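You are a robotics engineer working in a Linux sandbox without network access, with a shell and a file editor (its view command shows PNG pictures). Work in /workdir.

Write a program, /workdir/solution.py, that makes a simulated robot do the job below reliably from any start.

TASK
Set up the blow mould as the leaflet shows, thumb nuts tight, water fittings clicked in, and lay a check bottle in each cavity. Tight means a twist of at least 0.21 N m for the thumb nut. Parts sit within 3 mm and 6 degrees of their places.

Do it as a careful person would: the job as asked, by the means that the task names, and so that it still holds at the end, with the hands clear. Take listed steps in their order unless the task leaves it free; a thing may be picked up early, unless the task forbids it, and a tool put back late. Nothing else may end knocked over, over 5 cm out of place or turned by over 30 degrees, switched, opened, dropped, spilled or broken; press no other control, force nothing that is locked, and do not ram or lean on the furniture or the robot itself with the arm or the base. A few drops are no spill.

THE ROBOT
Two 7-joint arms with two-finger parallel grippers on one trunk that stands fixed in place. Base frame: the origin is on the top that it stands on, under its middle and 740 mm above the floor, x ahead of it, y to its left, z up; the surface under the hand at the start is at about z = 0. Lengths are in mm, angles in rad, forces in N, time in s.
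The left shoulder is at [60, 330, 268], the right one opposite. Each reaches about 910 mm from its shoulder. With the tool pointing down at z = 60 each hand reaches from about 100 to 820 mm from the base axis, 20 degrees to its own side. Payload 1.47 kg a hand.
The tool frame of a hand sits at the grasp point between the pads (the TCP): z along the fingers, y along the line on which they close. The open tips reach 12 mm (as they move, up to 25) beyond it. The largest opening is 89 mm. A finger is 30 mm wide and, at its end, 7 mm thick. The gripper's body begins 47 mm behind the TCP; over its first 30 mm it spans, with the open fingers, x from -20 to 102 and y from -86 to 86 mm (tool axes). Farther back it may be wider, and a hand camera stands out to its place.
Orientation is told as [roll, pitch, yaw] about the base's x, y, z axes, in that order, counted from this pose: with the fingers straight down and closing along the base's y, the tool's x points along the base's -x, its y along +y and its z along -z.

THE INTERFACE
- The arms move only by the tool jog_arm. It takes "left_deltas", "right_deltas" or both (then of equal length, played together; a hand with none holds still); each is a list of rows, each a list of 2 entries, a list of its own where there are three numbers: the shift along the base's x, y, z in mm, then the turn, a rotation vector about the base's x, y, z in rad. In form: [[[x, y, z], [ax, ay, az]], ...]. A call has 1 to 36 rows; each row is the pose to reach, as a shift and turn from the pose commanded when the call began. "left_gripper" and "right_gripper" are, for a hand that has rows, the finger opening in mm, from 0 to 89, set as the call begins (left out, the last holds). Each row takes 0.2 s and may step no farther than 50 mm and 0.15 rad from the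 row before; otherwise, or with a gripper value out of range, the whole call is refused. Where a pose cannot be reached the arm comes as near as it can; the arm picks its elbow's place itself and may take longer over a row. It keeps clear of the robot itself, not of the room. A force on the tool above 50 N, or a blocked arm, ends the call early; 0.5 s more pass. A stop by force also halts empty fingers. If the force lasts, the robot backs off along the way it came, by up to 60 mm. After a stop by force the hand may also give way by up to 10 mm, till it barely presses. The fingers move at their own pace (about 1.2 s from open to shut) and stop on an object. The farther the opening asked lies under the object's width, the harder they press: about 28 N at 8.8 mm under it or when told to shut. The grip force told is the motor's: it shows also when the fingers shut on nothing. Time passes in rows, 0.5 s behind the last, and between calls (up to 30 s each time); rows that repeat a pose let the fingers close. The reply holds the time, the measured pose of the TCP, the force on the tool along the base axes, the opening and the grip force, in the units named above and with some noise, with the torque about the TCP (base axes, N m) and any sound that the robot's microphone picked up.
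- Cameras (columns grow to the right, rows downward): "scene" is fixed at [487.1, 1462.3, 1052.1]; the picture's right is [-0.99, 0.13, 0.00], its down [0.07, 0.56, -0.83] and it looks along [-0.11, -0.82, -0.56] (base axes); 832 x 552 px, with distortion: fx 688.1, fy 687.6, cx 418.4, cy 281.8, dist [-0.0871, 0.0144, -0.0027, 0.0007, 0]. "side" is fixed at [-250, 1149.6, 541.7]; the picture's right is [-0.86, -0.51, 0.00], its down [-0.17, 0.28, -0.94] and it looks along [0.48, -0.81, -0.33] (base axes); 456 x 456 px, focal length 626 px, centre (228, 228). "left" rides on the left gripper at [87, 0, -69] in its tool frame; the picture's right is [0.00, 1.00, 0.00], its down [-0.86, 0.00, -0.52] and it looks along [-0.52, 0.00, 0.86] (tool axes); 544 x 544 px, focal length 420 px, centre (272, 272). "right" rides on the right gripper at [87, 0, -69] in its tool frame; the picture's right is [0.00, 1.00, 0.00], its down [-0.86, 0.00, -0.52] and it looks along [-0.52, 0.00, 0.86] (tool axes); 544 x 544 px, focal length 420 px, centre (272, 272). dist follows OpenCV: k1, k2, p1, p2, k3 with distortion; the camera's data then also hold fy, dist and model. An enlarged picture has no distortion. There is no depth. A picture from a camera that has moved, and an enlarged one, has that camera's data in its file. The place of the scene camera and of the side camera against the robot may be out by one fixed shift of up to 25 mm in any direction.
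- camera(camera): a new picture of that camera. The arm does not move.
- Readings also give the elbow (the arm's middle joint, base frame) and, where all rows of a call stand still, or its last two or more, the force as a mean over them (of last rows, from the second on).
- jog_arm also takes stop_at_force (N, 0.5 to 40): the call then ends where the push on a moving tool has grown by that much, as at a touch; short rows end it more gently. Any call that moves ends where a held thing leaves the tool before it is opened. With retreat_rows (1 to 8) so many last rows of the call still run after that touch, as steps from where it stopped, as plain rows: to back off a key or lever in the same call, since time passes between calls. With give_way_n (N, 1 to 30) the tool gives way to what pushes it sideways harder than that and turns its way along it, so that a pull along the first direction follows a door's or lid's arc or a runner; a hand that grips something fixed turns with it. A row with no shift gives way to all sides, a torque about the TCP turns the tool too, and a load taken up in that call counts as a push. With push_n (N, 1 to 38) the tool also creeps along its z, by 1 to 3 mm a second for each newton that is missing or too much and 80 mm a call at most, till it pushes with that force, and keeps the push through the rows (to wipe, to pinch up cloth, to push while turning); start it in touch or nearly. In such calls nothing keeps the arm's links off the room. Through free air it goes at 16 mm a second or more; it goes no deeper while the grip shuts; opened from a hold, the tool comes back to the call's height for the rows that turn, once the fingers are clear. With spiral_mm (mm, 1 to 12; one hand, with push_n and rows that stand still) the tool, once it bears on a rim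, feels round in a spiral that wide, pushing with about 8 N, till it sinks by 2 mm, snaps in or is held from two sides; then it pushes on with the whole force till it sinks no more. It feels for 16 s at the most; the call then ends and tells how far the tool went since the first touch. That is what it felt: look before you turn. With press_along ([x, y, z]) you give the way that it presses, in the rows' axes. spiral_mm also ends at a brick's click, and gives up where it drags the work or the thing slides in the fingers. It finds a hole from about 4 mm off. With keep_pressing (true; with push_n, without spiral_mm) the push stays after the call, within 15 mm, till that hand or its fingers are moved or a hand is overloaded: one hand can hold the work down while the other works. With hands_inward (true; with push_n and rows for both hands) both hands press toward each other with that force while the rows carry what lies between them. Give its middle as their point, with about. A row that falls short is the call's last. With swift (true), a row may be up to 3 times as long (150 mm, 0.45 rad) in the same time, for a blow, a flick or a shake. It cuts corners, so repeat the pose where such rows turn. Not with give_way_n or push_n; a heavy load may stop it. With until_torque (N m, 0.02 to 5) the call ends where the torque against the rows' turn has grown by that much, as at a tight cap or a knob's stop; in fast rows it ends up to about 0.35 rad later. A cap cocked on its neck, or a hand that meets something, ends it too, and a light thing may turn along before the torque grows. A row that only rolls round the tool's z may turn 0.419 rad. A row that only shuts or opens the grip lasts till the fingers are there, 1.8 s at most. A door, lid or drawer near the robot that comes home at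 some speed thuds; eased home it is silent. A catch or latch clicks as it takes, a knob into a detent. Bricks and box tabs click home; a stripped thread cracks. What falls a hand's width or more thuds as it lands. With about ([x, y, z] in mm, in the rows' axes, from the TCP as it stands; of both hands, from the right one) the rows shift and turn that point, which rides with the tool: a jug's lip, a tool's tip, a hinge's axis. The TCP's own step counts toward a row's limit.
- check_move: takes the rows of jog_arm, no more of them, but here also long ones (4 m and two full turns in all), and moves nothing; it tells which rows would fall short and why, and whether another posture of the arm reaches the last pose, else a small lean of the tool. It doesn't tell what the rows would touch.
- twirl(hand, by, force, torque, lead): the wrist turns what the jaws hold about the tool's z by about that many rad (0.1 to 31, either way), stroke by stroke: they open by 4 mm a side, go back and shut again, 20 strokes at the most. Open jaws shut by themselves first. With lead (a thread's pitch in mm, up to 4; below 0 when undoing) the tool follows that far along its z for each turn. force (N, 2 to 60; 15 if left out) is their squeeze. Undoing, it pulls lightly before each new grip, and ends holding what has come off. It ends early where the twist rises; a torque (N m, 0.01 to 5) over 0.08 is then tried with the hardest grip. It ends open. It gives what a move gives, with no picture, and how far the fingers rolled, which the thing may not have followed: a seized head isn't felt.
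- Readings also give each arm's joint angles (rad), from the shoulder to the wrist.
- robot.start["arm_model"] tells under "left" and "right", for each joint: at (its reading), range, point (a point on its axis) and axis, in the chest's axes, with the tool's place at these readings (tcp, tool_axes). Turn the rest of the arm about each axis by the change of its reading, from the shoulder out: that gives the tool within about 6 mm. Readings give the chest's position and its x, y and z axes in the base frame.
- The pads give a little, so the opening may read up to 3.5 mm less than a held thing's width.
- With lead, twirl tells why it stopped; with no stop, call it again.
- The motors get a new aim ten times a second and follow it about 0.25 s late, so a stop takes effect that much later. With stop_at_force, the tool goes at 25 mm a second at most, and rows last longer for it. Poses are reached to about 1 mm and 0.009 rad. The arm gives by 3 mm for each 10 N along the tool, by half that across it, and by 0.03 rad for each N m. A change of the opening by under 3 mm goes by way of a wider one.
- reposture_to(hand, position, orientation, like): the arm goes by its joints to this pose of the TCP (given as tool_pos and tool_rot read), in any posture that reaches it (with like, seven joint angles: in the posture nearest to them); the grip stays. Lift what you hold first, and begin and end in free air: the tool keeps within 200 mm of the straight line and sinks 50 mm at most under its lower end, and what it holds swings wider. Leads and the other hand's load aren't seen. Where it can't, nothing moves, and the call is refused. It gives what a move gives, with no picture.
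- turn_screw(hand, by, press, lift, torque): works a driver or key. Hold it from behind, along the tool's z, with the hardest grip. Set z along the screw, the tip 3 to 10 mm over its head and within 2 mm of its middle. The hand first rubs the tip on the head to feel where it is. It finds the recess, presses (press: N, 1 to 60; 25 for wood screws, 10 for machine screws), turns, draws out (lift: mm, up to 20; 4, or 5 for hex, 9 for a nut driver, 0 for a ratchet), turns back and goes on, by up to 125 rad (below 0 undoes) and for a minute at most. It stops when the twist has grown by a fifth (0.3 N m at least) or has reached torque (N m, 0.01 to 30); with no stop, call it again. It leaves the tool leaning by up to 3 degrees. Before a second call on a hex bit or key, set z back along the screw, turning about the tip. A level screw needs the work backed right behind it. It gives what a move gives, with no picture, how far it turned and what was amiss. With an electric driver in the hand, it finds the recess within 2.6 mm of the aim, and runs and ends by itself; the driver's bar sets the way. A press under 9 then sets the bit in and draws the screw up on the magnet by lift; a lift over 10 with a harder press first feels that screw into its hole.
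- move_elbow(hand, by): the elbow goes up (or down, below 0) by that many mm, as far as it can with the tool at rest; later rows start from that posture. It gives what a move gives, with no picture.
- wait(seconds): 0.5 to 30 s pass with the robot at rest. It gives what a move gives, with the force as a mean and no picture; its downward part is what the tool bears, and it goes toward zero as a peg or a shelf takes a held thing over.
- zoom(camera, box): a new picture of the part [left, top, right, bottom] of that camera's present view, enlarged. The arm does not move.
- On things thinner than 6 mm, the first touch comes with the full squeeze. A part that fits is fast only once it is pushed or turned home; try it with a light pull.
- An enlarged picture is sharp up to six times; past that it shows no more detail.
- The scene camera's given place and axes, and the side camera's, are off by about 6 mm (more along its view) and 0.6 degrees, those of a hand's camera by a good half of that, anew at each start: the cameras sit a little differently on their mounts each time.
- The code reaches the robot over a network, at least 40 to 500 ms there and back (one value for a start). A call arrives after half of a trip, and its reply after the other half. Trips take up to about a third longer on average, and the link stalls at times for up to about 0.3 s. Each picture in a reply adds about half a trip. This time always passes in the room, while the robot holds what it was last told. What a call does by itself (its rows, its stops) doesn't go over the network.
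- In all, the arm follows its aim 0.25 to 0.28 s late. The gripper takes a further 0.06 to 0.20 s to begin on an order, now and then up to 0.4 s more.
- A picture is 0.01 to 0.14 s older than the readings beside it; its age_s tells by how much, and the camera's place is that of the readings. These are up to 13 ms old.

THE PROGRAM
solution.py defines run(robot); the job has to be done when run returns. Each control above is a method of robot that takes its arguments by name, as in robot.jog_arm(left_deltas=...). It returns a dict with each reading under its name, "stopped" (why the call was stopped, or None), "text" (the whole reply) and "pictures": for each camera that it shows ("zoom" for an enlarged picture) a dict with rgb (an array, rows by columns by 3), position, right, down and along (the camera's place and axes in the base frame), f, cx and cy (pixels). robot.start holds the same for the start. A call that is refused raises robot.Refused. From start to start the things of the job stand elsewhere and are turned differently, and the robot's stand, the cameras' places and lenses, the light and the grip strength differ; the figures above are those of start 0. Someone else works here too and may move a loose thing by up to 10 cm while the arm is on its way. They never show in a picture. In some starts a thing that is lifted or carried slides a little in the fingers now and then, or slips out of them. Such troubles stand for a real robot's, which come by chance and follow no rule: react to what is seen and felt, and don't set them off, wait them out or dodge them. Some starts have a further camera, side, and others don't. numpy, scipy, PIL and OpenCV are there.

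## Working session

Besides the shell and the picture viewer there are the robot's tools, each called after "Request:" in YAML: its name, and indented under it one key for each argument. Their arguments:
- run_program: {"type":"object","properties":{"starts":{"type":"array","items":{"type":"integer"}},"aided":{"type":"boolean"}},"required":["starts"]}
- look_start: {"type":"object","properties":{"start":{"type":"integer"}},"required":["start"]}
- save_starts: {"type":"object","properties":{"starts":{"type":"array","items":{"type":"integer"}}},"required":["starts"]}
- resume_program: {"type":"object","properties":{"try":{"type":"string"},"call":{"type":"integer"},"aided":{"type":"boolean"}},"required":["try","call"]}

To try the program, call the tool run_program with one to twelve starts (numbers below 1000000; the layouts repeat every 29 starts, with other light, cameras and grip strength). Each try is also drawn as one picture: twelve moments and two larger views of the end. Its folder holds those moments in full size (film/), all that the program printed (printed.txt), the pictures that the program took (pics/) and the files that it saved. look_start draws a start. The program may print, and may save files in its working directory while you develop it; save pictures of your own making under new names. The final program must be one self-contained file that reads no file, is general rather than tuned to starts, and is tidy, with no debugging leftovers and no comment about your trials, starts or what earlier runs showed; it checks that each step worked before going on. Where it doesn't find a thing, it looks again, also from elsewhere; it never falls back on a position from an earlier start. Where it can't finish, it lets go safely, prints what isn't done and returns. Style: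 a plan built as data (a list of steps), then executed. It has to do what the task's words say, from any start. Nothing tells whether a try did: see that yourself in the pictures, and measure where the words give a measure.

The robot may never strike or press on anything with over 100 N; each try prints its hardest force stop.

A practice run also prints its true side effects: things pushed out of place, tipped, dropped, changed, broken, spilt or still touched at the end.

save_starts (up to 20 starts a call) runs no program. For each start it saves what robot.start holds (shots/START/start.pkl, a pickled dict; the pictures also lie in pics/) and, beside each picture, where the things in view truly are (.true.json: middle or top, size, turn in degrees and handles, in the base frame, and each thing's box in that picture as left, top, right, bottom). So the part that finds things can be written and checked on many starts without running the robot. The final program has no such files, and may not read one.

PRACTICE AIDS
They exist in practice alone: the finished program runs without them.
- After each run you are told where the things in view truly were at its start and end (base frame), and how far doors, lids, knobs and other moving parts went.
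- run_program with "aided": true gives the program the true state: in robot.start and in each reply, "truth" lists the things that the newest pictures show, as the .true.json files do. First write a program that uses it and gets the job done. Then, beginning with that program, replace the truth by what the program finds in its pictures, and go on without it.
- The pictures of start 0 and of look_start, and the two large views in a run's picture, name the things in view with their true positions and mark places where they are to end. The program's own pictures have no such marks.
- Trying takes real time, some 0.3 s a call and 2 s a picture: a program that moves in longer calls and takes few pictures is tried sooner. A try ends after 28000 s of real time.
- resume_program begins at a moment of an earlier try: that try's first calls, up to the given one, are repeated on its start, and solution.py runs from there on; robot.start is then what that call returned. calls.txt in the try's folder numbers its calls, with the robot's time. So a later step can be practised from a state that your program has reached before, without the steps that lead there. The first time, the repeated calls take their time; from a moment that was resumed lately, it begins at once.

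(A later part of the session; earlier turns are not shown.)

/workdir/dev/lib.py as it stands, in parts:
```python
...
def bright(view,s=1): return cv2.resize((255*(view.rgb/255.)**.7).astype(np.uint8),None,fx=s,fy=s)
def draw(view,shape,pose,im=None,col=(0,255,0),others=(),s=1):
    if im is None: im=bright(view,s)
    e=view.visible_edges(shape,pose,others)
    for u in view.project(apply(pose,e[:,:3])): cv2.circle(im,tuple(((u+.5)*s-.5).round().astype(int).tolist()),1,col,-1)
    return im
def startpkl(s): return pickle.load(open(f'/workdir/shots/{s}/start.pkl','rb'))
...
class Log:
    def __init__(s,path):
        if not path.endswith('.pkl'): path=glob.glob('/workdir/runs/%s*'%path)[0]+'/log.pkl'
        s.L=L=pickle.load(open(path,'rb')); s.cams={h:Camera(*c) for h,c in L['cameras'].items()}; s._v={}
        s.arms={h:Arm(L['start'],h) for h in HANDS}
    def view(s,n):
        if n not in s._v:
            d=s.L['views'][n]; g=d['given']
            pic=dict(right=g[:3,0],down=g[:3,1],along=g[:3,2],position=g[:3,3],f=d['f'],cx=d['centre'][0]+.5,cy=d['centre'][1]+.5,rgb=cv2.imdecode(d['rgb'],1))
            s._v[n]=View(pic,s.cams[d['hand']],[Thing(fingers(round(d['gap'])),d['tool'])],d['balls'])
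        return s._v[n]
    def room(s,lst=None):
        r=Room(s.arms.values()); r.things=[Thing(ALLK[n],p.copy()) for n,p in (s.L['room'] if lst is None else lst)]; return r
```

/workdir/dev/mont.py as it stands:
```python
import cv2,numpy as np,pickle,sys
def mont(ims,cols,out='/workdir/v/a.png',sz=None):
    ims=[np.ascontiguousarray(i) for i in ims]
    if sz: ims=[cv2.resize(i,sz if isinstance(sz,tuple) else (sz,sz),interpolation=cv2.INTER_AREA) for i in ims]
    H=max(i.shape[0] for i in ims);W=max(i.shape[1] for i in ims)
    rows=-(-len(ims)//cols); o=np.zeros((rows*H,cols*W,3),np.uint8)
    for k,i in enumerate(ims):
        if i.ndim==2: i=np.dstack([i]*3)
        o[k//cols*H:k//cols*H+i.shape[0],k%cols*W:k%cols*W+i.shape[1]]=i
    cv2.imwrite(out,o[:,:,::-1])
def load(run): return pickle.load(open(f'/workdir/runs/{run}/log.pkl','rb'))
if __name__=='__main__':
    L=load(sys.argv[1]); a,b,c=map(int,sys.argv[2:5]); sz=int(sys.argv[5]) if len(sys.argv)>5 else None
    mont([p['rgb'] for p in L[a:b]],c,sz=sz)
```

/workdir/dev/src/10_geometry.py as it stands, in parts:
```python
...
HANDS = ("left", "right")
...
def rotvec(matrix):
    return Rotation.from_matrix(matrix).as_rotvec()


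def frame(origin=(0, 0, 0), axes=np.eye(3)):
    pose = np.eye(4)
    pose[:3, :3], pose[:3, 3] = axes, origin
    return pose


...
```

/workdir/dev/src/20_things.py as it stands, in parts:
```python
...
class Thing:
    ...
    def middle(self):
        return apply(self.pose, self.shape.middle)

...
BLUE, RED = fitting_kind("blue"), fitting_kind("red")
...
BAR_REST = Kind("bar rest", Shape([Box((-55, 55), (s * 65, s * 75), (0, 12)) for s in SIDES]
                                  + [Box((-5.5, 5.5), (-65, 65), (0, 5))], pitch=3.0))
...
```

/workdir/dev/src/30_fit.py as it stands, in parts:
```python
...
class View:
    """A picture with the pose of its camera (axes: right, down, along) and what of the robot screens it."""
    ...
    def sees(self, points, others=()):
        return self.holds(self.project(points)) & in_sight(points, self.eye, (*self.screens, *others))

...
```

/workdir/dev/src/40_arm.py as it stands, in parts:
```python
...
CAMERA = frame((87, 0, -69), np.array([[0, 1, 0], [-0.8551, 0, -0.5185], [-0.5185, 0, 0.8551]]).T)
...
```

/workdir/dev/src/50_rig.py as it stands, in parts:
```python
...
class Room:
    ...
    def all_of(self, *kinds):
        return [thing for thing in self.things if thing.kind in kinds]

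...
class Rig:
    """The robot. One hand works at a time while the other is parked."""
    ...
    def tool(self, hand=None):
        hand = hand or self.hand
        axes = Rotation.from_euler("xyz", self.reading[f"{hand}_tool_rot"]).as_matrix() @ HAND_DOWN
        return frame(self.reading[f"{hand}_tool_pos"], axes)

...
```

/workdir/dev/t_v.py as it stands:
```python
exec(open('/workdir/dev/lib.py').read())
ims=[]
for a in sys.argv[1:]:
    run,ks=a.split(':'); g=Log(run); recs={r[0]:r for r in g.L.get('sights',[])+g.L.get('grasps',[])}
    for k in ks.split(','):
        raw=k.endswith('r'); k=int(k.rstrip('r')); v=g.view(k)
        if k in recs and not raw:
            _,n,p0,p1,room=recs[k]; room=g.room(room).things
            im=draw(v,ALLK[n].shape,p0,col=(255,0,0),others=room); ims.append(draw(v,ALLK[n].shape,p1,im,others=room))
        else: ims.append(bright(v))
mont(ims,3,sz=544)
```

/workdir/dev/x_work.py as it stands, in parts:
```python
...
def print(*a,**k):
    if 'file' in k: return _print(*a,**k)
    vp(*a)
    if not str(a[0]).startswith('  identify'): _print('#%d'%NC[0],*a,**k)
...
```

View /workdir/v/a.png

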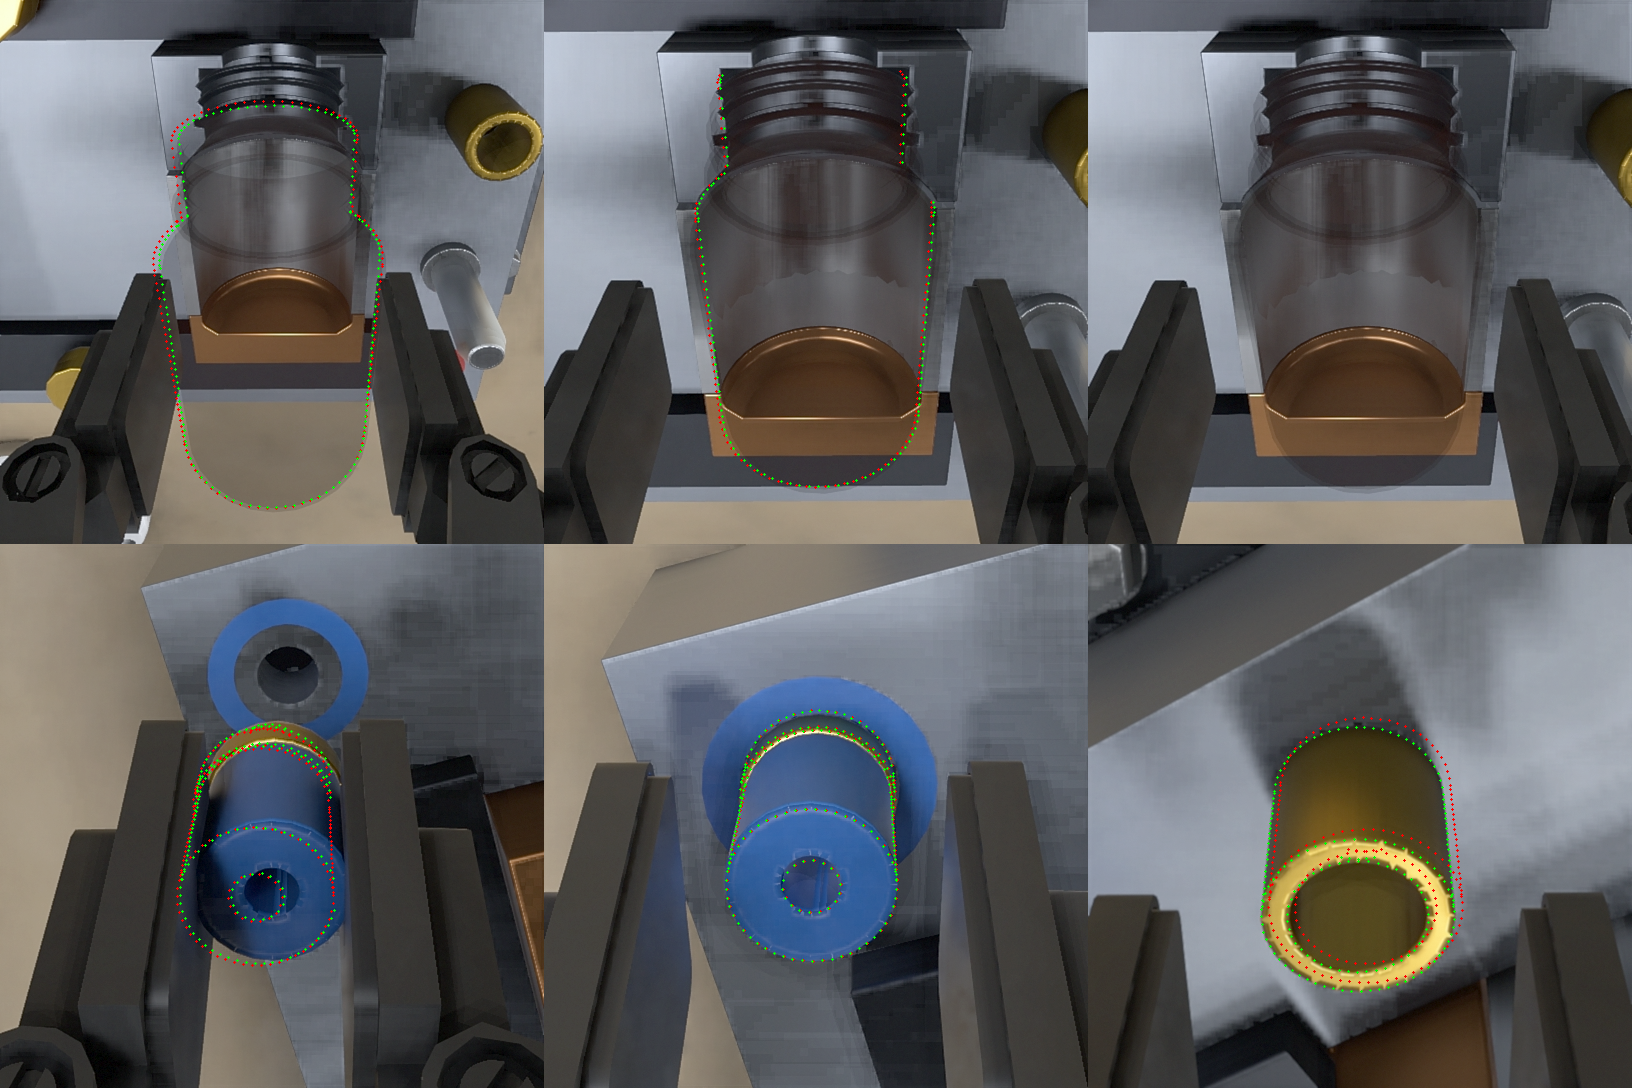

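```bash
cd /workdir; cat > /tmp/a.py <<'E'
exec(open('/workdir/dev/lib.py').read())
class Rob:
    def __init__(s,l): s.start=startpkl(l)
for l in range(5):
    rig=Rig(Rob(l))
    for h in HANDS:
        v=View(rig.robot.start['pictures'][h],rig.cameras[h]); d=inv(CAMERA)@inv(rig.tool(h))@v.given
        print(l,h,d[:3,3],rotvec(d[:3,:3])*1000,rig.robot.start['pictures'][h]['f'])
g=Log('023_start17')
ims=[]
for n in range(88,122):
    v=g.view(n); d=inv(g.L['views'][n]['tool'])@v.given@inv(CAMERA)
    print(n,d[:3,3],rotvec(d[:3,:3])*1000, v.sees(np.array([[225,378,60.]])))
    if n>92 and v.sees(np.array([[225,378,50.]]))[0]: ims.append(draw(v,BLUE.shape,frame((225,378,29))))
mont(ims,3,sz=544)
E
python3 /tmp/a.py; grep -n "heard" runs/023_start17/verbose.txt | cut -c1-60; grep -o "heard[^|]*" runs/023*/verbose.txt | sort | uniq -c
```

```text
0 left [ 0.8   0.12 -0.39] [ 0.31  0.9  -1.69] 419.8
0 right [ 0.2  -0.06 -1.18] [ 1.06  0.36 -1.1 ] 419.8
1 left [-0.9   0.22  0.02] [2.56 0.18 0.69] 419.8
1 right [-0.7   0.96 -0.24] [ 2.78 -0.15  0.37] 419.8
2 left [-1.4  -0.02  0.22] [ 1.39  0.   -0.05] 419.8
2 right [-0.71  1.25 -0.53] [ 1.3  -0.23  0.82] 419.8
3 left [-0.2   0.86  0.52] [ 2.2  -0.17 -2.04] 419.8
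3 right [ 0.2   1.41 -0.2 ] [ 2.2  -0.49 -1.75] 419.8
4 left [-0.6   1.3   0.55] [ 1.66  0.88 -0.62] 419.8
4 right [ 0.2   1.99 -0.2 ] [ 1.17  0.59 -0.92] 419.8
88 [-0.53 -0.73 -0.63] [-1.29  2.84  1.07] [False]
89 [-1.11 -0.01 -0.35] [0.5  3.36 0.12] [False]
90 [-0.78  0.28 -0.89] [0.6  2.97 1.61] [False]
91 [ 0.57  1.45 -0.76] [-1.37  5.73  1.69] [ True]
92 [-0.61  1.94 -0.51] [-1.7   4.76  2.98] [ True]
93 [-0.89 -0.05 -0.84] [-1.48  2.87  0.08] [ True]
94 [ 0.34  0.54 -0.89] [1.08 0.18 0.71] [False]
95 [-0.66 -0.38 -0.82] [-1.32  4.02  1.43] [False]
96 [-0.68 -0.16 -0.95] [-1.5   3.75 -3.3 ] [False]
97 [-0.73  0.1  -0.56] [-0.68  1.94  0.27] [False]
98 [-0.95  0.11  0.33] [1.34 3.47 2.16] [False]
99 [-0.83 -0.42  0.28] [-0.44  2.95  1.95] [ True]
100 [-0.76 -0.12  0.19] [-1.04  3.    2.5 ] [ True]
101 [-0.76 -0.4  -0.06] [0.08 3.73 1.63] [False]
102 [-0.74 -0.73  0.09] [-0.35  3.05  0.12] [False]
103 [-0.88 -0.08  0.16] [2.2  3.89 1.32] [False]
104 [-1.02  0.34  0.17] [1.93 3.98 1.59] [False]
105 [-0.59 -0.47  0.36] [1.69 3.53 1.46] [False]
106 [-0.43  0.75 -0.08] [ 1.05 -0.    0.91] [False]
107 [-0.98 -0.26  0.59] [1.14 3.96 3.13] [False]
108 [-1.35 -0.12  0.68] [1.44 3.87 5.09] [ True]
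109 [-0.98 -1.03  0.89] [0.55 1.87 2.46] [False]
110 [-0.9  -0.17 -0.01] [-0.36  3.66  0.59] [False]
111 [-0.71 -0.43  0.4 ] [-0.8   4.34  0.18] [False]
112 [-0.63 -0.05  0.42] [-1.26  4.49  0.33] [False]
113 [-0.93 -0.04 -0.3 ] [ 1.01  2.36 -0.09] [False]
114 [-0.03  0.66 -0.59] [ 2.2   2.42 -0.13] [False]
115 [-0.44  0.69 -1.1 ] [3.07 2.33 1.13] [False]
116 [-0.15  0.86 -1.12] [2.96 2.11 1.57] [False]
117 [-0.24  0.43 -0.58] [2.17 2.44 1.86] [False]
118 [ 0.1   0.74 -0.46] [1.21 2.8  0.56] [False]
119 [-0.09  0.45 -0.35] [1.12 2.91 0.3 ] [False]
120 [-0.19  0.48 -0.35] [0.92 2.91 0.03] [False]
121 [-0.27  0.32 -0.41] [2.51 2.44 0.15] [False]
348:   #367 jog_a r [0 0 0] 6 {'push_n': 30, 'press_along': 
369:   #387 jog_a r [0 0 0] 6 {'push_n': 30, 'press_along': 
      2 runs/023_start17/verbose.txt:heard: snap
      1 runs/023_start20/verbose.txt:heard: snap
      1 runs/023_start20/verbose.txt:heard: snap 
      1 runs/023_start6/verbose.txt:heard: snap
      1 runs/023_start6/verbose.txt:heard: snap 
```

View /workdir/v/a.png

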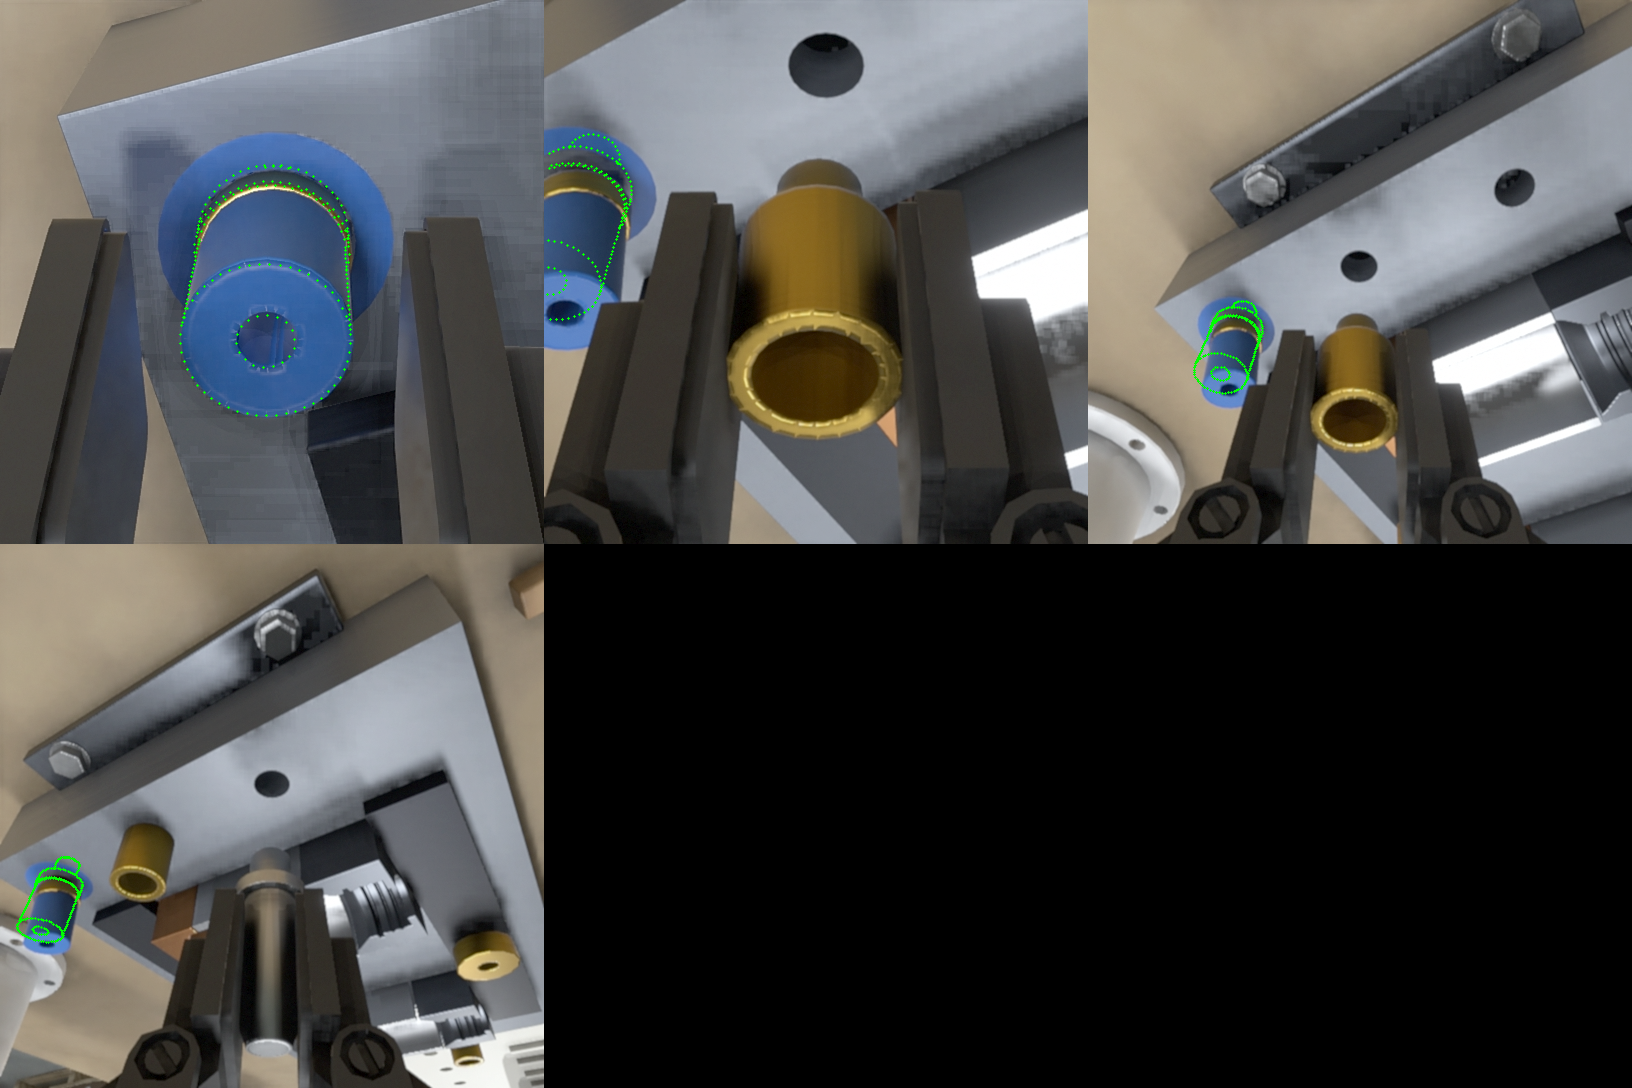

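```bash
cd /workdir; cat > /tmp/b.py <<'E'
exec(open('/workdir/dev/lib.py').read())
class Rob:
    def __init__(s,l): s.start=startpkl(l)
rig=Rig(Rob(17))
for h in HANDS:
    v=View(rig.robot.start['pictures'][h],rig.cameras[h]); d=inv(CAMERA)@inv(rig.tool(h))@v.given
    print(h,d[:3,3],rotvec(d[:3,:3])*1000,{k:x for k,x in rig.robot.start['pictures'][h].items() if k!='rgb'})
E
python3 /tmp/b.py; sed -n '/STEP red water/,/STEP guide bush on the red/p' runs/023_start17/verbose.txt | cut -c1-300; sed -n '/STEP thumb nut on the far/,$p' runs/023_start2/verbose.txt | cut -c1-330 | grep -v repos | head -60
```

```text
left [-0.3  -0.29 -0.29] [0.58 0.42 1.79] {'position': array([265.6, 534.5, 424.2]), 'right': array([0., 1., 0.]), 'down': array([ 0.86, -0.  ,  0.52]), 'along': array([ 0.52,  0.  , -0.86]), 'f': 419.8, 'cx': 272.0, 'cy': 272.0, 'age_s': 0.044}
right [-1.    0.45 -0.55] [0.58 0.43 1.58] {'position': array([368.7,  80.4, 335.9]), 'right': array([0., 1., 0.]), 'down': array([ 0.86, -0.  ,  0.52]), 'along': array([ 0.52,  0.  , -0.86]), 'f': 419.8, 'cx': 272.0, 'cy': 272.0, 'age_s': 0.036}
== STEP red water fitting on the red side call 370 real 1117
 move red water fitting [ 404. -218.   18.] right c1.4(1.1 0.1 0.1) tilt 0->0 open 14 tip [ 0.  0. 18.] end [225. 122.  29.] 2s
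   #371 repos r    -> [440.1  86.  131.4] F [ 0.  -0.2 -0.4] gap 26.7 
   #372 repos r    -> [ 404.3 -217.   117.9] F [ 0.  -0.4 -0.1] gap 26.7 
   #373 jog_a r [0 0 0] 1 {'right_gripper': 31.0} -> [ 403.5 -218.2  117.7] F [-0.8 -1.   0.4] gap 30.8 left_mean force: [-0.04, 0.08, -0.05] | right_mean force: [-0.09, -0.02, -0.08] | 
  sight v94 red water fitting shift [ 0.21 -0.33  0.  ] turn 0.000 merit 0.88
   #376 jog_a r [  0.2  -0.3 -59. ] 12 {'stop_at_force': 4.0} -> [ 403.5 -217.9   58.8] F [-0.5 -0.2  0. ] gap 30.8 
   #377 jog_a r [ 0.3 -0.2  0.1] 1  -> [ 404.9 -217.8   59.8] F [ 0.6  0.9 -0.2] gap 30.8 
   #378 jog_a r [  0.   0. -16.] 7 {'stop_at_force': 4.0} -> [ 404.2 -218.8   43.2] F [ 0.   0.1 -0.6] gap 30.8 
   #379 jog_a r [0 0 0] 1 {'right_gripper': 0.0} -> [ 404.3 -218.8   43.3] F [-0.2 -0.3  0.2] gap 16.7 left_mean force: [-0.05, 0.21, 0.09] | right_mean force: [0.09, 0.27, 0.28] | 
   #380 jog_a r [-0.  -0.  75.2] 8  -> [ 403.8 -219.7  120.6] F [0.5 0.6 0.5] gap 16.7 
   #381 repos r    -> [224.3 122.1 117.7] F [0.1 0.2 0.2] gap 16.7 
  grasp v95 slide [-0.9   0.06 -0.63] turn [  0.36 -10.16   0.01] agree [0.87 0.85]
  mould v96 vs own [ 0.23 -0.65  0.  ] vs mean [ 0.39 -0.83  0.  ] yaw -1.3 agree 0.92
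   #384 jog_a r [  0.3   0.5 -32.3] 9 {'stop_at_force': 4} -> [224.7 122.8  85.7] F [-0.2 -0.9 -0.2] gap 16.7 
   #385 jog_a r [ 0.2 -0.2 -0. ] 1  -> [224.7 123.   86.1] F [ 0.8  0.9 -0.9] gap 16.7 
   #386 jog_a r [ 0.   0.  -9.1] 7 {'stop_at_force': 4} -> [225.2 122.5  79.1] F [-0.1  0.5 -2.5] gap 16.7 | stopped in row 7 (right hand): the force on the tool changed by as much as was asked; the commanded pose now lies on the row's line, as far along as the tool got
   #387 jog_a r [0 0 0] 6 {'push_n': 30, 'press_along': [0, 0, -1]} -> [225.2 124.2  69.5] F [ -6.4 -12.7  27.3] gap 16.7 left_mean force: [0.02, -0.11, -0.07] | right_mean force: [-4.33, -8.31, 17.95] | | heard: snap
   #388 jog_a r [0 0 0] 1 {'right_gripper': 27.0} -> [225.1 124.1  69.5] F [ 0.2 -0.3  0.5] gap 26.9 left_mean force: [-0.11, -0.03, 0.0] | right_mean force: [-0.01, -0.24, 0.1] | 
   #389 jog_a r [ 0.1 -0.  30.5] 4  -> [225.7 121.9  85.8] F [ 0.3 -0.4 -0.1] gap 26.9 
  sight v97 red water fitting shift [ 0.36 -0.71  0.  ] turn 0.000 merit 0.86
== STEP guide bush on the blue side call 390 real 1153
 move guide bush [488.  88.  18.] left c2.6(1.1 0.2 1.0) tilt 1->0 open 14 tip [ 0.  0. 18.] end [277. 378.  27.] 5s
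   #391 repos r    -> [ 583.6 -380.   328.9] F [ 0.1 -0.6  0.3] gap 26.9 
   #392 repos r    -> [ 115.3 -832.   409. ] F [-0.4 -0.7 -1.1] gap 26.9 
   #393 repos l    -> [532.7 551.5 346.3] F [0.1 0.3 0. ] gap 89.0 
   #394 repos l    -> [487.7  88.3 118.8] F [ 0.3 -0.3 -0.3] gap 89.0 
   #395 jog_a l [0 0 0] 1 {'left_gripper': 34.0} -> [486.9  87.1 117.7] F [-0.1  0.   0.2] gap 34.1 left_mean force: [-0.04, -0.15, 0.04] | right_mean force: [-0.05, -0.01, -0.11]
  sight v98 guide bush shift [-0.65 -0.11  0.  ] turn 0.000 merit 0.85
   #398 jog_a l [ -0.7  -0.1 -58.6] 12 {'stop_at_force': 4.0} -> [487.   88.2  59.4] F [-0.3 -0.1  0.6] gap 34.1 
   #399 jog_a l [-0.2 -0.4  0. ] 1  -> [487.   88.2  59.4] F [-0.3  0.3  0.7] gap 34.1 
   #400 jog_a l [ -0.   0. -16.] 7 {'stop_at_force': 4.0} -> [487.   87.3  44.2] F [0.2 0.1 0.4] gap 34.1 
   #401 jog_a l [0 0 0] 1 {'left_gripper': 0.0} -> [486.7  87.3  44. ] F [0.1 0.  0.5] gap 20.1 left_mean force: [-0.2, -0.04, 0.04] | right_mean force: [0.12, 0.07, 0.26]
   #402 jog_a l [ 0. -0. 75.] 8  -> [486.2  86.7 118.3] F [-0.6 -0.9 -0.6] gap 20.1 
   #403 repos l    -> [276.5 377.8 117.6] F [ 0.2 -0.3 -0.2] gap 20.1 
  grasp v99 slide [-0.15 -0.37  0.23] turn [-0.36  2.05  0.  ] agree [0.79 0.79]
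  mould v100 vs own [-0.57 -0.49  0.  ] vs mean [-0.81 -0.29  0.  ] yaw 1.0 agree 0.82
   #406 jog_a l [ -0.4  -0.3 -31.2] 8 {'stop_at_force': 4} -> [277.  379.7  86.5] F [-0.5 -0.1 -0.9] gap 20.1 
   #407 jog_a l [-0.2 -1.2  0.1] 1  -> [276.2 377.4  86.4] F [ 0.1 -0.1 -0.4] gap 20.1 
   #408 jog_a l [  0.    0.  -16.3] 11 {'stop_at_force': 4} -> [276.1 376.8  83. ] F [ 1.4  1.4 -0.4] gap 20.1 | stopped in row 6 (left hand): the force on the tool changed by as much as was asked; the commanded pose now lies on the row's line, as far along as the tool got
   #409 jog_a l [0 0 0] 2 {'push_n': 9, 'spiral_mm': 3.5, 'press_along': [0, 0, -1]} -> [276.  378.3  70.9] F [ 0.3 -1.9  0.6] gap 20.1 left_mean force: [-0.35, 2.15, 5.82] | right_mean force: [-0.02, -0.12, -0.03]| the left tool went since the first touch: [-0.2, 1.3, -0.2] | stopped in row 2 (left
   #410 jog_a l [0 0 0] 1 {'left_gripper': 30.0} -> [276.  378.3  70.9] F [1.  0.  0.1] gap 29.9 left_mean force: [0.19, -0.08, 0.05] | right_mean force: [-0.05, -0.17, 0.22]
   #411 jog_a l [-0.3  0.1 29.1] 3  -> [275.4 378.   99.8] F [-0.6 -0.1 -0.6] gap 29.9 
  sight v101 guide bush shift [-1.29 -0.61  0.  ] turn 0.000 merit 0.87
== STEP guide bush on the red side call 412 real 1204
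== STEP thumb nut on the far stud call 361 real 755
 move thumb nut [ 159. -126.    7.] left c2.3(1.8 0.4 0.1) tilt 3->0 open 14 tip [0. 0. 5.] end [ 373. -151.   48.] 0s
   #363 jog_a l [0 0 0] 1 {'left_gripper': 41.4} -> [ 158.2 -126.   105.2] F [-0.7  0.9 -0.1] gap 41.2 left_mean force: [-0.09, -0.09, 0.0] | right_mean force: [-0.01, 0.25, -0.04]
  sight v100 thumb nut shift [-1.11 -0.1   0.  ] turn 0.000 merit 0.78
   #366 jog_a l [ -1.1  -0.3 -59.3] 12 {'stop_at_force': 4.0} -> [ 156.4 -126.2   45.5] F [-0.4 -0.3  0.6] gap 41.2 
   #367 jog_a l [ -0.  -0. -16.] 7 {'stop_at_force': 4.0} -> [ 156.1 -126.4   30.3] F [0.7 0.4 0. ] gap 41.2 
   #368 jog_a l [0 0 0] 1 {'left_gripper': 0.0} -> [ 156.1 -126.4   30.3] F [ 0.1 -0.1  0.2] gap 27.2 left_mean force: [-0.12, 0.04, 0.25] | right_mean force: [-0.04, 0.06, -0.02]
   #369 jog_a l [ 0.   0.2 75.8] 8  -> [ 156.6 -125.9  106.3] F [-0.3 -0.5  0.6] gap 27.2 
  grasp v101 slide [-2.83  0.18  3.77] turn [ 0.09 26.62 -0.  ] agree [0.6  0.68]
  mould v102 vs own [-0.05  0.34 -0.  ] vs mean [-0.61 -0.05 -0.  ] yaw -1.2 agree 0.85
   #373 jog_a l [ 0.6 -4.  -9.6] 3 {'stop_at_force': 4} -> [ 374.  -154.6   95.7] F [ 0.2  0.4 -1.1] gap 27.2 
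   #374 jog_a l [ 0.1 -0.2 -0.3] 1  -> [ 374.1 -154.5   95.7] F [ 0.2 -0.4 -0.9] gap 27.2 
   #375 jog_a l [ 0.   0.  -5.7] 4 {'stop_at_force': 4} -> [ 374.2 -155.1   88.7] F [ 0.2 -0.8 -0.7] gap 27.2 
   #376 twirl l   {'by': 20, 'lead': 1.25, 'torque': 0.32} -> [ 370.8 -155.8   89. ] F [ 0.3 -0.4 -0.5] gap 0.1 left_mean force: [-0.16, -0.06, -0.03] | right_mean force: [-0.11, -0.16, 0.05] | fingers rolled: 6.109 | strokes: 3 | stopped: the grip shut on nothing
   #377 jog_a l [0 0 0] 1 {'left_gripper': 37.4} -> [ 370.8 -155.8   88.9] F [-1.  -0.6 -0.7] gap 36.7 left_mean force: [0.02, -0.05, 0.04] | right_mean force: [0.13, 0.07, -0.03]
   #378 jog_a l [-0.1 -0.  10.6] 2  -> [ 370.7 -155.5   99. ] F [ 0.4 -1.  -0.3] gap 36.7 
  sight v103 thumb nut shift [ 3.08 -1.29  0.  ] turn 0.000 merit 0.31
thumb nut on the far stud: the thumb nut is not seen in its place
   #381 jog_a l [0 0 0] 1 {'left_gripper': 89.0} -> [ 353.1 -227.6  259.8] F [-0.8 -0.6 -0.1] gap 88.4 left_mean force: [0.01, 0.06, -0.03] | right_mean force: [-0.08, 0.19, 0.01]
  identify#22 ['nut'] [ 373. -151.   55.] -> thumb nut [ 348.7 -158.1   50.3] tilt 35 merit 0.88 1.8s
  identify#23 ['nut'] [ 373. -151.   55.] -> thumb nut [ 348.7 -158.1   50.2] tilt 35 merit 0.89 2.4s
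 move thumb nut [ 349. -158.   50.] left c4.6(2.3 2.2 0.1) tilt 35->0 open 9 tip [0. 0. 7.] end [ 373. -151.   48.] 0s
   #388 jog_a l [0 0 0] 1 {'left_gripper': 36.4} -> [ 334.7 -157.9  105.9] F [ 0.  -0.1 -0.6] gap 36.6 left_mean force: [-0.12, 0.05, -0.06] | right_mean force: [-0.05, 0.01, 0.08]
  sight v107 thumb nut shift [-0.08  0.15  0.  ] turn 0.004 merit 0.90
   #391 jog_a l [ -0.1   0.1 -19.1] 4 {'stop_at_force': 4.0} -> [ 334.  -157.5   86.9] F [0.4 0.1 0.2] gap 36.6 
   #392 jog_a l [ 0.2 -0.1 -0.2] 1  -> [ 334.  -157.6   87.1] F [0.3 0.1 0.1] gap 36.6 
   #393 jog_a l [  0.   0. -16.] 7 {'stop_at_force': 4.0} -> [ 334.3 -157.9   70.2] F [-0.4  0.   0.1] gap 36.6 
   #394 jog_a l [0 0 0] 1 {'left_gripper': 0.0} -> [ 334.2 -157.8   70. ] F [ 0.5 -0.1  0.4] gap 27.6 left_mean force: [-0.23, 0.09, -0.16] | right_mean force: [0.21, -0.02, 0.16]
   #395 jog_a l [ 0.   0.  34.8] 4  -> [ 334.3 -157.7  105.5] F [ 1.2  0.6 -0.3] gap 27.6 
  grasp v108 slide [-0.35 -0.25 -0.24] turn [-0.27  8.24  0.  ] agree [0.58 0.48]
  mould v109 vs own [-0.46 -0.42  0.  ] vs mean [-1.01 -0.82  0.  ] yaw -1.1 agree 0.82
   #401 jog_a l [ -0.8  -0.6 -14.4] 4 {'stop_at_force': 4} -> [ 372.7 -152.    92.5] F [-0.3  0.   0.2] gap 27.6 
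   #402 jog_a l [ 0.   0.  -5.3] 4 {'stop_at_force': 4} -> [ 372.9 -151.    89.1] F [ 0.6  0.5 -0.7] gap 26.3 | stopped in row 4 (left hand): the force on the tool changed by as much as was asked; the commanded pose now lies on the row's line, as far along as the tool got
   #403 twirl l   {'by': 20, 'lead': 1.25, 'torque': 0.32} -> [ 373.8 -152.3   99.5] F [-0.6  1.1 -0.2] gap 0.1 left_mean force: [-0.11, -0.3, 1.62] | right_mean force: [0.12, -0.13, 0.02] | fingers rolled: 5.411 | strokes: 2 | stopped: the grip shut on nothing
   #404 jog_a l [0 0 0] 1 {'left_gripper': 37.4} -> [ 374.7 -152.2   98.8] F [-0.4  0.1  0.3] gap 36.8 left_mean force: [-0.03, -0.05, 0.31] | right_mean force: [0.13, 0.23, 0.11]
  sight v110 thumb nut shift [ 0.05 -2.86  0.  ] turn 0.000 merit 0.19
thumb nut on the far stud: the thumb nut is not seen in its place
   #407 jog_a l [0 0 0] 1 {'left_gripper': 89.0} -> [ 449.3 -171.7  259.3] F [-0.2  0.5  0.4] gap 88.8 left_mean force: [0.08, 0.0, -0.11] | right_mean force: [0.16, 0.27, -0.19]
  identify#24 ['nut'] [ 373. -151.   55.] -> None 1.7s
  identify#25 ['nut'] [ 373. -151.   55.] -> None 2.3s
   #418 jog_a r [0 0 0] 1 {'right_gripper': 89.0} -> [ 411.  -221.7  345.5] F [0.3 0.3 0.6] gap 88.9 left_mean force: [-0.06, -0.01, 0.12] | right_mean force: [-0.06, -0.07, -0.21] | 
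  identify#26 ['nut'] [ 459. -210.   15.] -> thumb nut [ 460.6 -208.9   14. ] tilt 89 merit 0.76 1.3s
  identify#27 ['nut'] [ 459. -210.   15.] -> thumb nut [ 459.7 -208.9   12.9] tilt 90 merit 0.69 1.9s
 move thumb nut [ 460. -209.   13.] right c4.4(2.0 1.9 0.4) tilt 30->15 open 9 tip [3. 0. 8.] end [402. 134.   7.] 3s
   #429 jog_a r [0 0 0] 1 {'right_gripper': 36.4} -> [ 453.2 -220.8  107. ] F [ 0.2 -0.2 -0.2] gap 36.6 left_mean force: [-0.03, 0.04, 0.01] | right_mean force: [0.0, 0.03, 0.01] | 
  sight v119 thumb nut shift [0.78 0.46 0.  ] turn 0.033 merit 0.83
   #432 jog_a r [  1.2   0.2 -59.8] 12 {'stop_at_force': 4.0} -> [ 453.9 -219.6   47.2] F [-0.5  0.4 -0.2] gap 36.6 
   #433 jog_a r [ 0.1 -0.2  0.3] 1  -> [ 453.8 -219.8   47.4] F [-1.   0.  -0.2] gap 36.6 
   #434 jog_a r [  0.   0. -16.] 7 {'stop_at_force': 4.0} -> [ 454.5 -220.7   40.8] F [ 0.6 -0.4  1.7] gap 36.6 | stopped in row 6 (right hand): the force on the tool changed by as much as was asked; the commanded pose now lies on the row's line, as far along as the tool got
thumb nut on the far stud: the thumb nut could not be reached
   #435 jog_a r [ 0.   0.  62.9] 7  -> [ 454.2 -220.9  102.6] F [-0.6 -0.2  0.2] gap 36.6 
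   #437 jog_a r [0 0 0] 1 {'right_gripper': 89.0} -> [ 481.3 -131.8  217.8] F [ 0.6  0.3 -0.2] gap 88.3 left_mean force: [-0.09, -0.07, -0.05] | right_mean force: [0.13, 0.18, 0.14] | 
  identify#28 ['nut'] [ 461. -208.   13.] -> thumb nut [ 459.8 -209.1   12.7] tilt 90 merit 0.79 1.3s
  identify#29 ['nut'] [ 461. -208.   13.] -> thumb nut [ 459.8 -208.9   13. ] tilt 90 merit 0.77 1.8s
 move thumb nut [ 460. -209.   13.] right c4.1(2.0 1.7 0.4) tilt 30->15 open 14 tip [-3.  0.  8.] end [396. 141.   7.] 2s
   #444 jog_a r [0 0 0] 1 {'right_gripper': 41.4} -> [ 453.  -220.4  107.2] F [-1.   0.1 -0.7] gap 41.7 left_mean force: [0.16, 0.12, 0.09] | right_mean force: [0.36, 0.14, -0.05] | 
  sight v123 thumb nut shift [-0.31 -0.29  0.  ] turn 0.003 merit 0.84
   #447 jog_a r [ -0.3  -0.3 -59.6] 12 {'stop_at_force': 4.0} -> [ 452.8 -220.5   47.2] F [ 0.   0.2 -0.8] gap 41.7 
   #448 jog_a r [ 0.  -0.1  0.3] 1  -> [ 452.9 -220.5   47.5] F [-0.3 -0.4 -0.1] gap 41.7 
   #449 jog_a r [  0.   0. -16.] 7 {'stop_at_force': 4.0} -> [ 453.4 -220.9   39.8] F [ 0.2 -0.4  0.2] gap 41.7 | stopped in row 6 (right hand): the force on the tool changed by as much as was asked; the commanded pose now lies on the row's line, as far along as the tool got
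```

```bash
cd /workdir; sed -n '/STEP clamp bar on the far/,/STEP clamp bar on the near/p' runs/023_start2/verbose.txt | cut -c1-300 | grep -v repos | head -32; grep -c . runs/023_start2/verbose.txt; grep identify runs/023_start2/verbose.txt | head -22 | cut -c1-150; cat > /tmp/a.py <<'E'
exec(open('/workdir/dev/lib.py').read())
g=Log('023_start2'); room=g.room()
print([(t.kind.name,t.middle.round()) for t in room.things])
ims=[]
for n in (119,120,121,101,108,110):
    v=g.view(n); im=bright(v)
    for t in room.all_of(BAR_REST): draw(v,t.shape,t.pose,im)
    ims.append(im)
mont(ims,3,sz=544)
E
python3 /tmp/a.py
```

```text
== STEP clamp bar on the far stud call 258 real 549
 move clamp bar [ 456. -118.   16.] left c1.6(1.3 0.1 0.2) tilt 0->0 open 14 tip [ 0.  0. -2.] end [ 373. -151.   47.] 1s
   #260 jog_a l [0 0 0] 1 {'left_gripper': 44.0} -> [ 455.9 -117.1  101.8] F [-0.8  0.5 -0.5] gap 43.6 left_mean force: [0.02, -0.03, -0.18] | right_mean force: [0.0, 0.1, 0.06]
  sight v75 clamp bar shift [-0.2   0.43  0.  ] turn 0.001 merit 0.91
   #263 jog_a l [ -0.2   0.4 -47. ] 10 {'stop_at_force': 4.0} -> [ 455.3 -117.1   55.3] F [ 0.7 -0.9  0.2] gap 43.6 
   #264 jog_a l [  0.   0. -16.] 7 {'stop_at_force': 4.0} -> [ 455.5 -117.1   39.4] F [-0.7  0.8 -0.6] gap 43.6 
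   #265 jog_a l [0 0 0] 1 {'left_gripper': 0.0} -> [ 455.5 -117.    39.3] F [0.8 0.3 0.8] gap 30.0 left_mean force: [-0.03, 0.13, 0.16] | right_mean force: [-0.23, 0.09, -0.05]
   #266 jog_a l [ 0.   0.  63.1] 7  -> [ 455.5 -116.5  102. ] F [-0.3  0.3 -3.8] gap 30.0 
  grasp v76 slide [ 6.81 -0.1  -8.29] turn [0.02 3.32 0.1 ] agree [0.3  0.56]
  mould v77 vs own [-0.56 -0.12  0.  ] vs mean [-1.12 -0.52  0.  ] yaw -0.2 agree 0.76
clamp bar on the far stud: the clamp bar has slid too far in the fingers
   #271 jog_a l [  0.   0. -59.] 12 {'stop_at_force': 2.5} -> [ 455.5 -123.4   41.5] F [ 0.5 -0.4 -3.7] gap 30.0 
   #272 jog_a l [ 0.  -0.2 -0.3] 1  -> [ 455.4 -123.6   41.7] F [-1.  -0.6 -4.4] gap 30.0 
   #273 jog_a l [  0.   0. -10.] 5 {'stop_at_force': 2.5} -> [ 455.8 -123.8   39.2] F [ 0.   0.2 -1.8] gap 30.0 | stopped in row 3 (left hand): the force on the tool changed by as much as was asked; the commanded pose now lies on the row's line, as far along as the tool got
   #274 jog_a l [0 0 0] 1 {'left_gripper': 44.0} -> [ 455.8 -123.8   39.2] F [-0.8  0.1  0.4] gap 43.6 left_mean force: [-0.16, 0.06, -0.66] | right_mean force: [-0.07, 0.0, -0.2]
   #275 jog_a l [-0.  -0.  59.3] 6  -> [ 455.7 -123.4   98.6] F [-0.1  0.3 -0.4] gap 43.6 
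clamp bar on the far stud: the clamp bar was put back
   #277 jog_a l [0 0 0] 1 {'left_gripper': 89.0} -> [476.5 -40.9 221.2] F [0.1 0.1 0.1] gap 88.7 left_mean force: [0.28, -0.15, 0.14] | right_mean force: [0.06, 0.01, 0.24]
  identify#17 ['bar'] [ 456. -117.   16.] -> None 3.3s
  identify#18 ['bar'] [ 456. -117.   16.] -> clamp bar [ 455.7 -124.4   15.9] tilt 0 merit 0.72 0.7s
 move clamp bar [ 456. -124.   16.] left c1.6(1.3 0.1 0.2) tilt 0->0 open 14 tip [ 0.  0. -2.] end [ 373. -151.   47.] 1s
   #284 jog_a l [0 0 0] 1 {'left_gripper': 44.0} -> [ 456.1 -124.2  102.9] F [-0.2  0.4  0.3] gap 43.6 left_mean force: [-0.12, 0.04, 0.09] | right_mean force: [0.08, 0.05, -0.01]
  sight v81 clamp bar shift [0.17 0.02 0.  ] turn 0.001 merit 0.91
   #287 jog_a l [  0.2   0.  -47.1] 10 {'stop_at_force': 4.0} -> [ 456.1 -124.1   55.3] F [ 0.8  1.1 -0.5] gap 43.6 
   #288 jog_a l [ -0.   0. -16.] 7 {'stop_at_force': 4.0} -> [ 456.  -124.4   39.7] F [-0.2 -0.1  0.6] gap 43.6 
   #289 jog_a l [0 0 0] 1 {'left_gripper': 0.0} -> [ 455.9 -124.5   39.5] F [-0.1 -0.9  0.7] gap 29.9 left_mean force: [-0.11, 0.18, 0.17] | right_mean force: [0.03, -0.19, -0.13]
   #290 jog_a l [ 0.   0.  63.5] 7  -> [ 455.4 -124.1  102.5] F [-0.4 -0.1 -4.2] gap 29.9 
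  grasp v82 slide [  5.37   0.2  -11.45] turn [ 0.11 -0.76  3.85] agree [0.36 0.58]
  mould v83 vs own [0.09 0.52 0.  ] vs mean [-0.47  0.12  0.  ] yaw -1.0 agree 0.86
clamp bar on the far stud: the clamp bar has slid too far in the fingers
   #295 jog_a l [ -0.  -0. -62.] 13 {'stop_at_force': 2.5} -> [ 456.2 -118.8   39.5] F [ 0.8 -0.2 -3. ] gap 29.9 | stopped in row 13 (left hand): the force on the tool changed by as much as was asked; the commanded pose now lies on the row's line, as far along as the tool got
   #296 jog_a l [0 0 0] 1 {'left_gripper': 44.0} -> [ 456.2 -118.8   39.7] F [ 0.7 -0.1 -0.1] gap 43.4 left_mean force: [-0.28, 0.01, -0.52] | right_mean force: [0.11, 0.23, -0.19]
543
  identify#0 ['bottle'] [ 384. -501.   42.] -> check bottle [ 383.4 -501.7   41.5] tilt 0 merit 0.74 0.5s
  identify#1 ['bottle'] [ 384. -421.   42.] -> check bottle [ 383.4 -421.8   41.6] tilt 0 merit 0.81 0.5s
  identify#2 ['blue'] [ 404. -650.   15.] -> blue water fitting [ 399.9 -650.5   18. ] tilt 0 merit 0.80 0.3s
  identify#3 ['red'] [ 440. -304.   15.] -> red water fitting [ 434.8 -308.7   18. ] tilt 0 merit 0.77 0.3s
  identify#4 ['base'] [320. 278.  15.] -> base insert [323.2 278.1  19.3] tilt 1 merit 0.71 0.5s
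  identify#5 ['base'] [254. 132.  15.] -> base insert [252.7 137.9  17.5] tilt 0 merit 0.75 0.4s
  identify#6 ['nut', 'bush'] [ 160. -128.   15.] -> thumb nut [ 158.9 -126.3    7. ] tilt 3 merit 0.79 0.5s
  identify#7 ['nut', 'bush'] [ 200. -589.   15.] -> thumb nut [ 198.5 -587.8    7. ] tilt 0 merit 0.79 0.4s
  identify#8 ['bush'] [ 347. -601.   15.] -> guide bush [ 344.8 -596.3   16.1] tilt 1 merit 0.68 7.2s
  identify#9 ['bush'] [ 470. -356.   15.] -> guide bush [ 465.5 -358.    17.5] tilt 0 merit 0.83 0.3s
  identify#10 ['neck', 'body', 'pin'] [407.  84.  15.] -> body insert [406.3  84.8  19. ] tilt 0 merit 0.84 1.1s
  identify#11 ['neck', 'body', 'pin'] [509.  69.  15.] -> body insert [504.2  68.   18.5] tilt 0 merit 0.87 0.8s
  identify#12 ['neck', 'pin'] [103. 141.  15.] -> neck insert [110.3 145.6  19. ] tilt 0 merit 0.78 0.6s
  identify#13 ['neck', 'pin'] [558. 250.  15.] -> neck insert [557.9 251.   19. ] tilt 0 merit 0.79 1.0s
  identify#14 ['pin'] [ 496. -491.   15.] -> guide pin [ 498.5 -489.6   26.3] tilt 0 merit 0.79 0.2s
  identify#15 ['pin'] [ 521. -364.   15.] -> guide pin [ 525.2 -365.6   26.9] tilt 0 merit 0.69 0.2s
  identify#16 ['base'] [ 256. -219.   44.] -> base insert [ 263.9 -219.    42.8] tilt 0 merit 0.81 0.7s
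  identify#17 ['bar'] [ 456. -117.   16.] -> None 3.3s
  identify#18 ['bar'] [ 456. -117.   16.] -> clamp bar [ 455.7 -124.4   15.9] tilt 0 merit 0.72 0.7s
  identify#19 ['bar'] [ 456. -124.   15.] -> clamp bar [ 455.6 -132.2   15.9] tilt 0 merit 0.63 6.9s
  identify#20 ['bar'] [ 456. -124.   15.] -> clamp bar [ 455.7 -118.8   15.9] tilt 2 merit 0.81 0.6s
  identify#21 ['bar'] [ 454. -120.   16.] -> clamp bar [ 453.5 -127.4   15.2] tilt 0 merit 0.84 0.4s
[('arm column', array([ 36., 330., 134.])), ('arm column', array([  36., -330.,  134.])), ('camera pole', array([-52.,   0., 450.])), ('mould', array([ 305., -150.,   29.])), ('leaflet', array([ 641., -118.,  129.])), ('tray', array([ 310., -459.,   13.])), ('clamp bar', array([ 238., -148.,   44.])), ('clamp bar', array([ 374., -151.,   44.])), ('bar rest', array([485., -90.,   6.])), ('check bottle', array([ 311., -218.,   63.])), ('check bottle', array([311., -82.,  63.])), ('blue water fitting', array([226., -22.,  47.])), ('red water fitting', array([ 226., -278.,   47.])), ('base insert', array([257., -83.,  44.])), ('base insert', array([ 256., -218.,   44.])), ('thumb nut', array([ 373., -149.,   55.])), ('thumb nut', array([ 237., -149.,   55.])), ('guide bush', array([ 333., -277.,   45.])), ('guide bush', array([278., -21.,  45.])), ('body insert', array([302., -82.,  44.])), ('neck insert', array([ 350., -217.,   44.])), ('body insert', array([ 301., -217.,   44.])), ('neck insert', array([350., -82.,  44.])), ('guide pin', array([ 278., -278.,   55.])), ('guide pin', array([333., -21.,  55.]))]Traceback (most recent call last):
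  File "/tmp/a.py", line 6, in <module>
    v=g.view(n); im=bright(v)
  File "<string>", line 21, in view
IndexError: list index out of range
```

```bash
cd /workdir; sed -i "s#path=glob.glob('/workdir/runs/%s\*'%path)\[0\]+'/log.pkl'#path=sorted(glob.glob('/workdir/runs/%s*'%path))[0]+'/log.pkl'#" dev/lib.py; python3 /tmp/a.py | cut -c1-700; cp v/a.png v/b.png; python3 dev/t_v.py 023_start2:76,82,101,108 023_start6:46
```

```text
[('arm column', array([ 35., 330., 134.])), ('arm column', array([  35., -330.,  134.])), ('camera pole', array([-52.,   0., 450.])), ('mould', array([ 305., -151.,   29.])), ('leaflet', array([ 642., -149.,  129.])), ('tray', array([ 311., -461.,   13.])), ('clamp bar', array([ 237., -152.,   44.])), ('bar rest', array([ 488., -118.,    6.])), ('check bottle', array([ 383., -502.,   42.])), ('check bottle', array([ 383., -422.,   42.])), ('blue water fitting', array([ 400., -650.,   18.])), ('red water fitting', array([ 435., -309.,   18.])), ('base insert', array([258., -83.,  44.])), ('thumb nut', array([ 198., -588.,    7.])), ('guide bush', array([ 345., -596.,   16.])), ('guide bush', 
```

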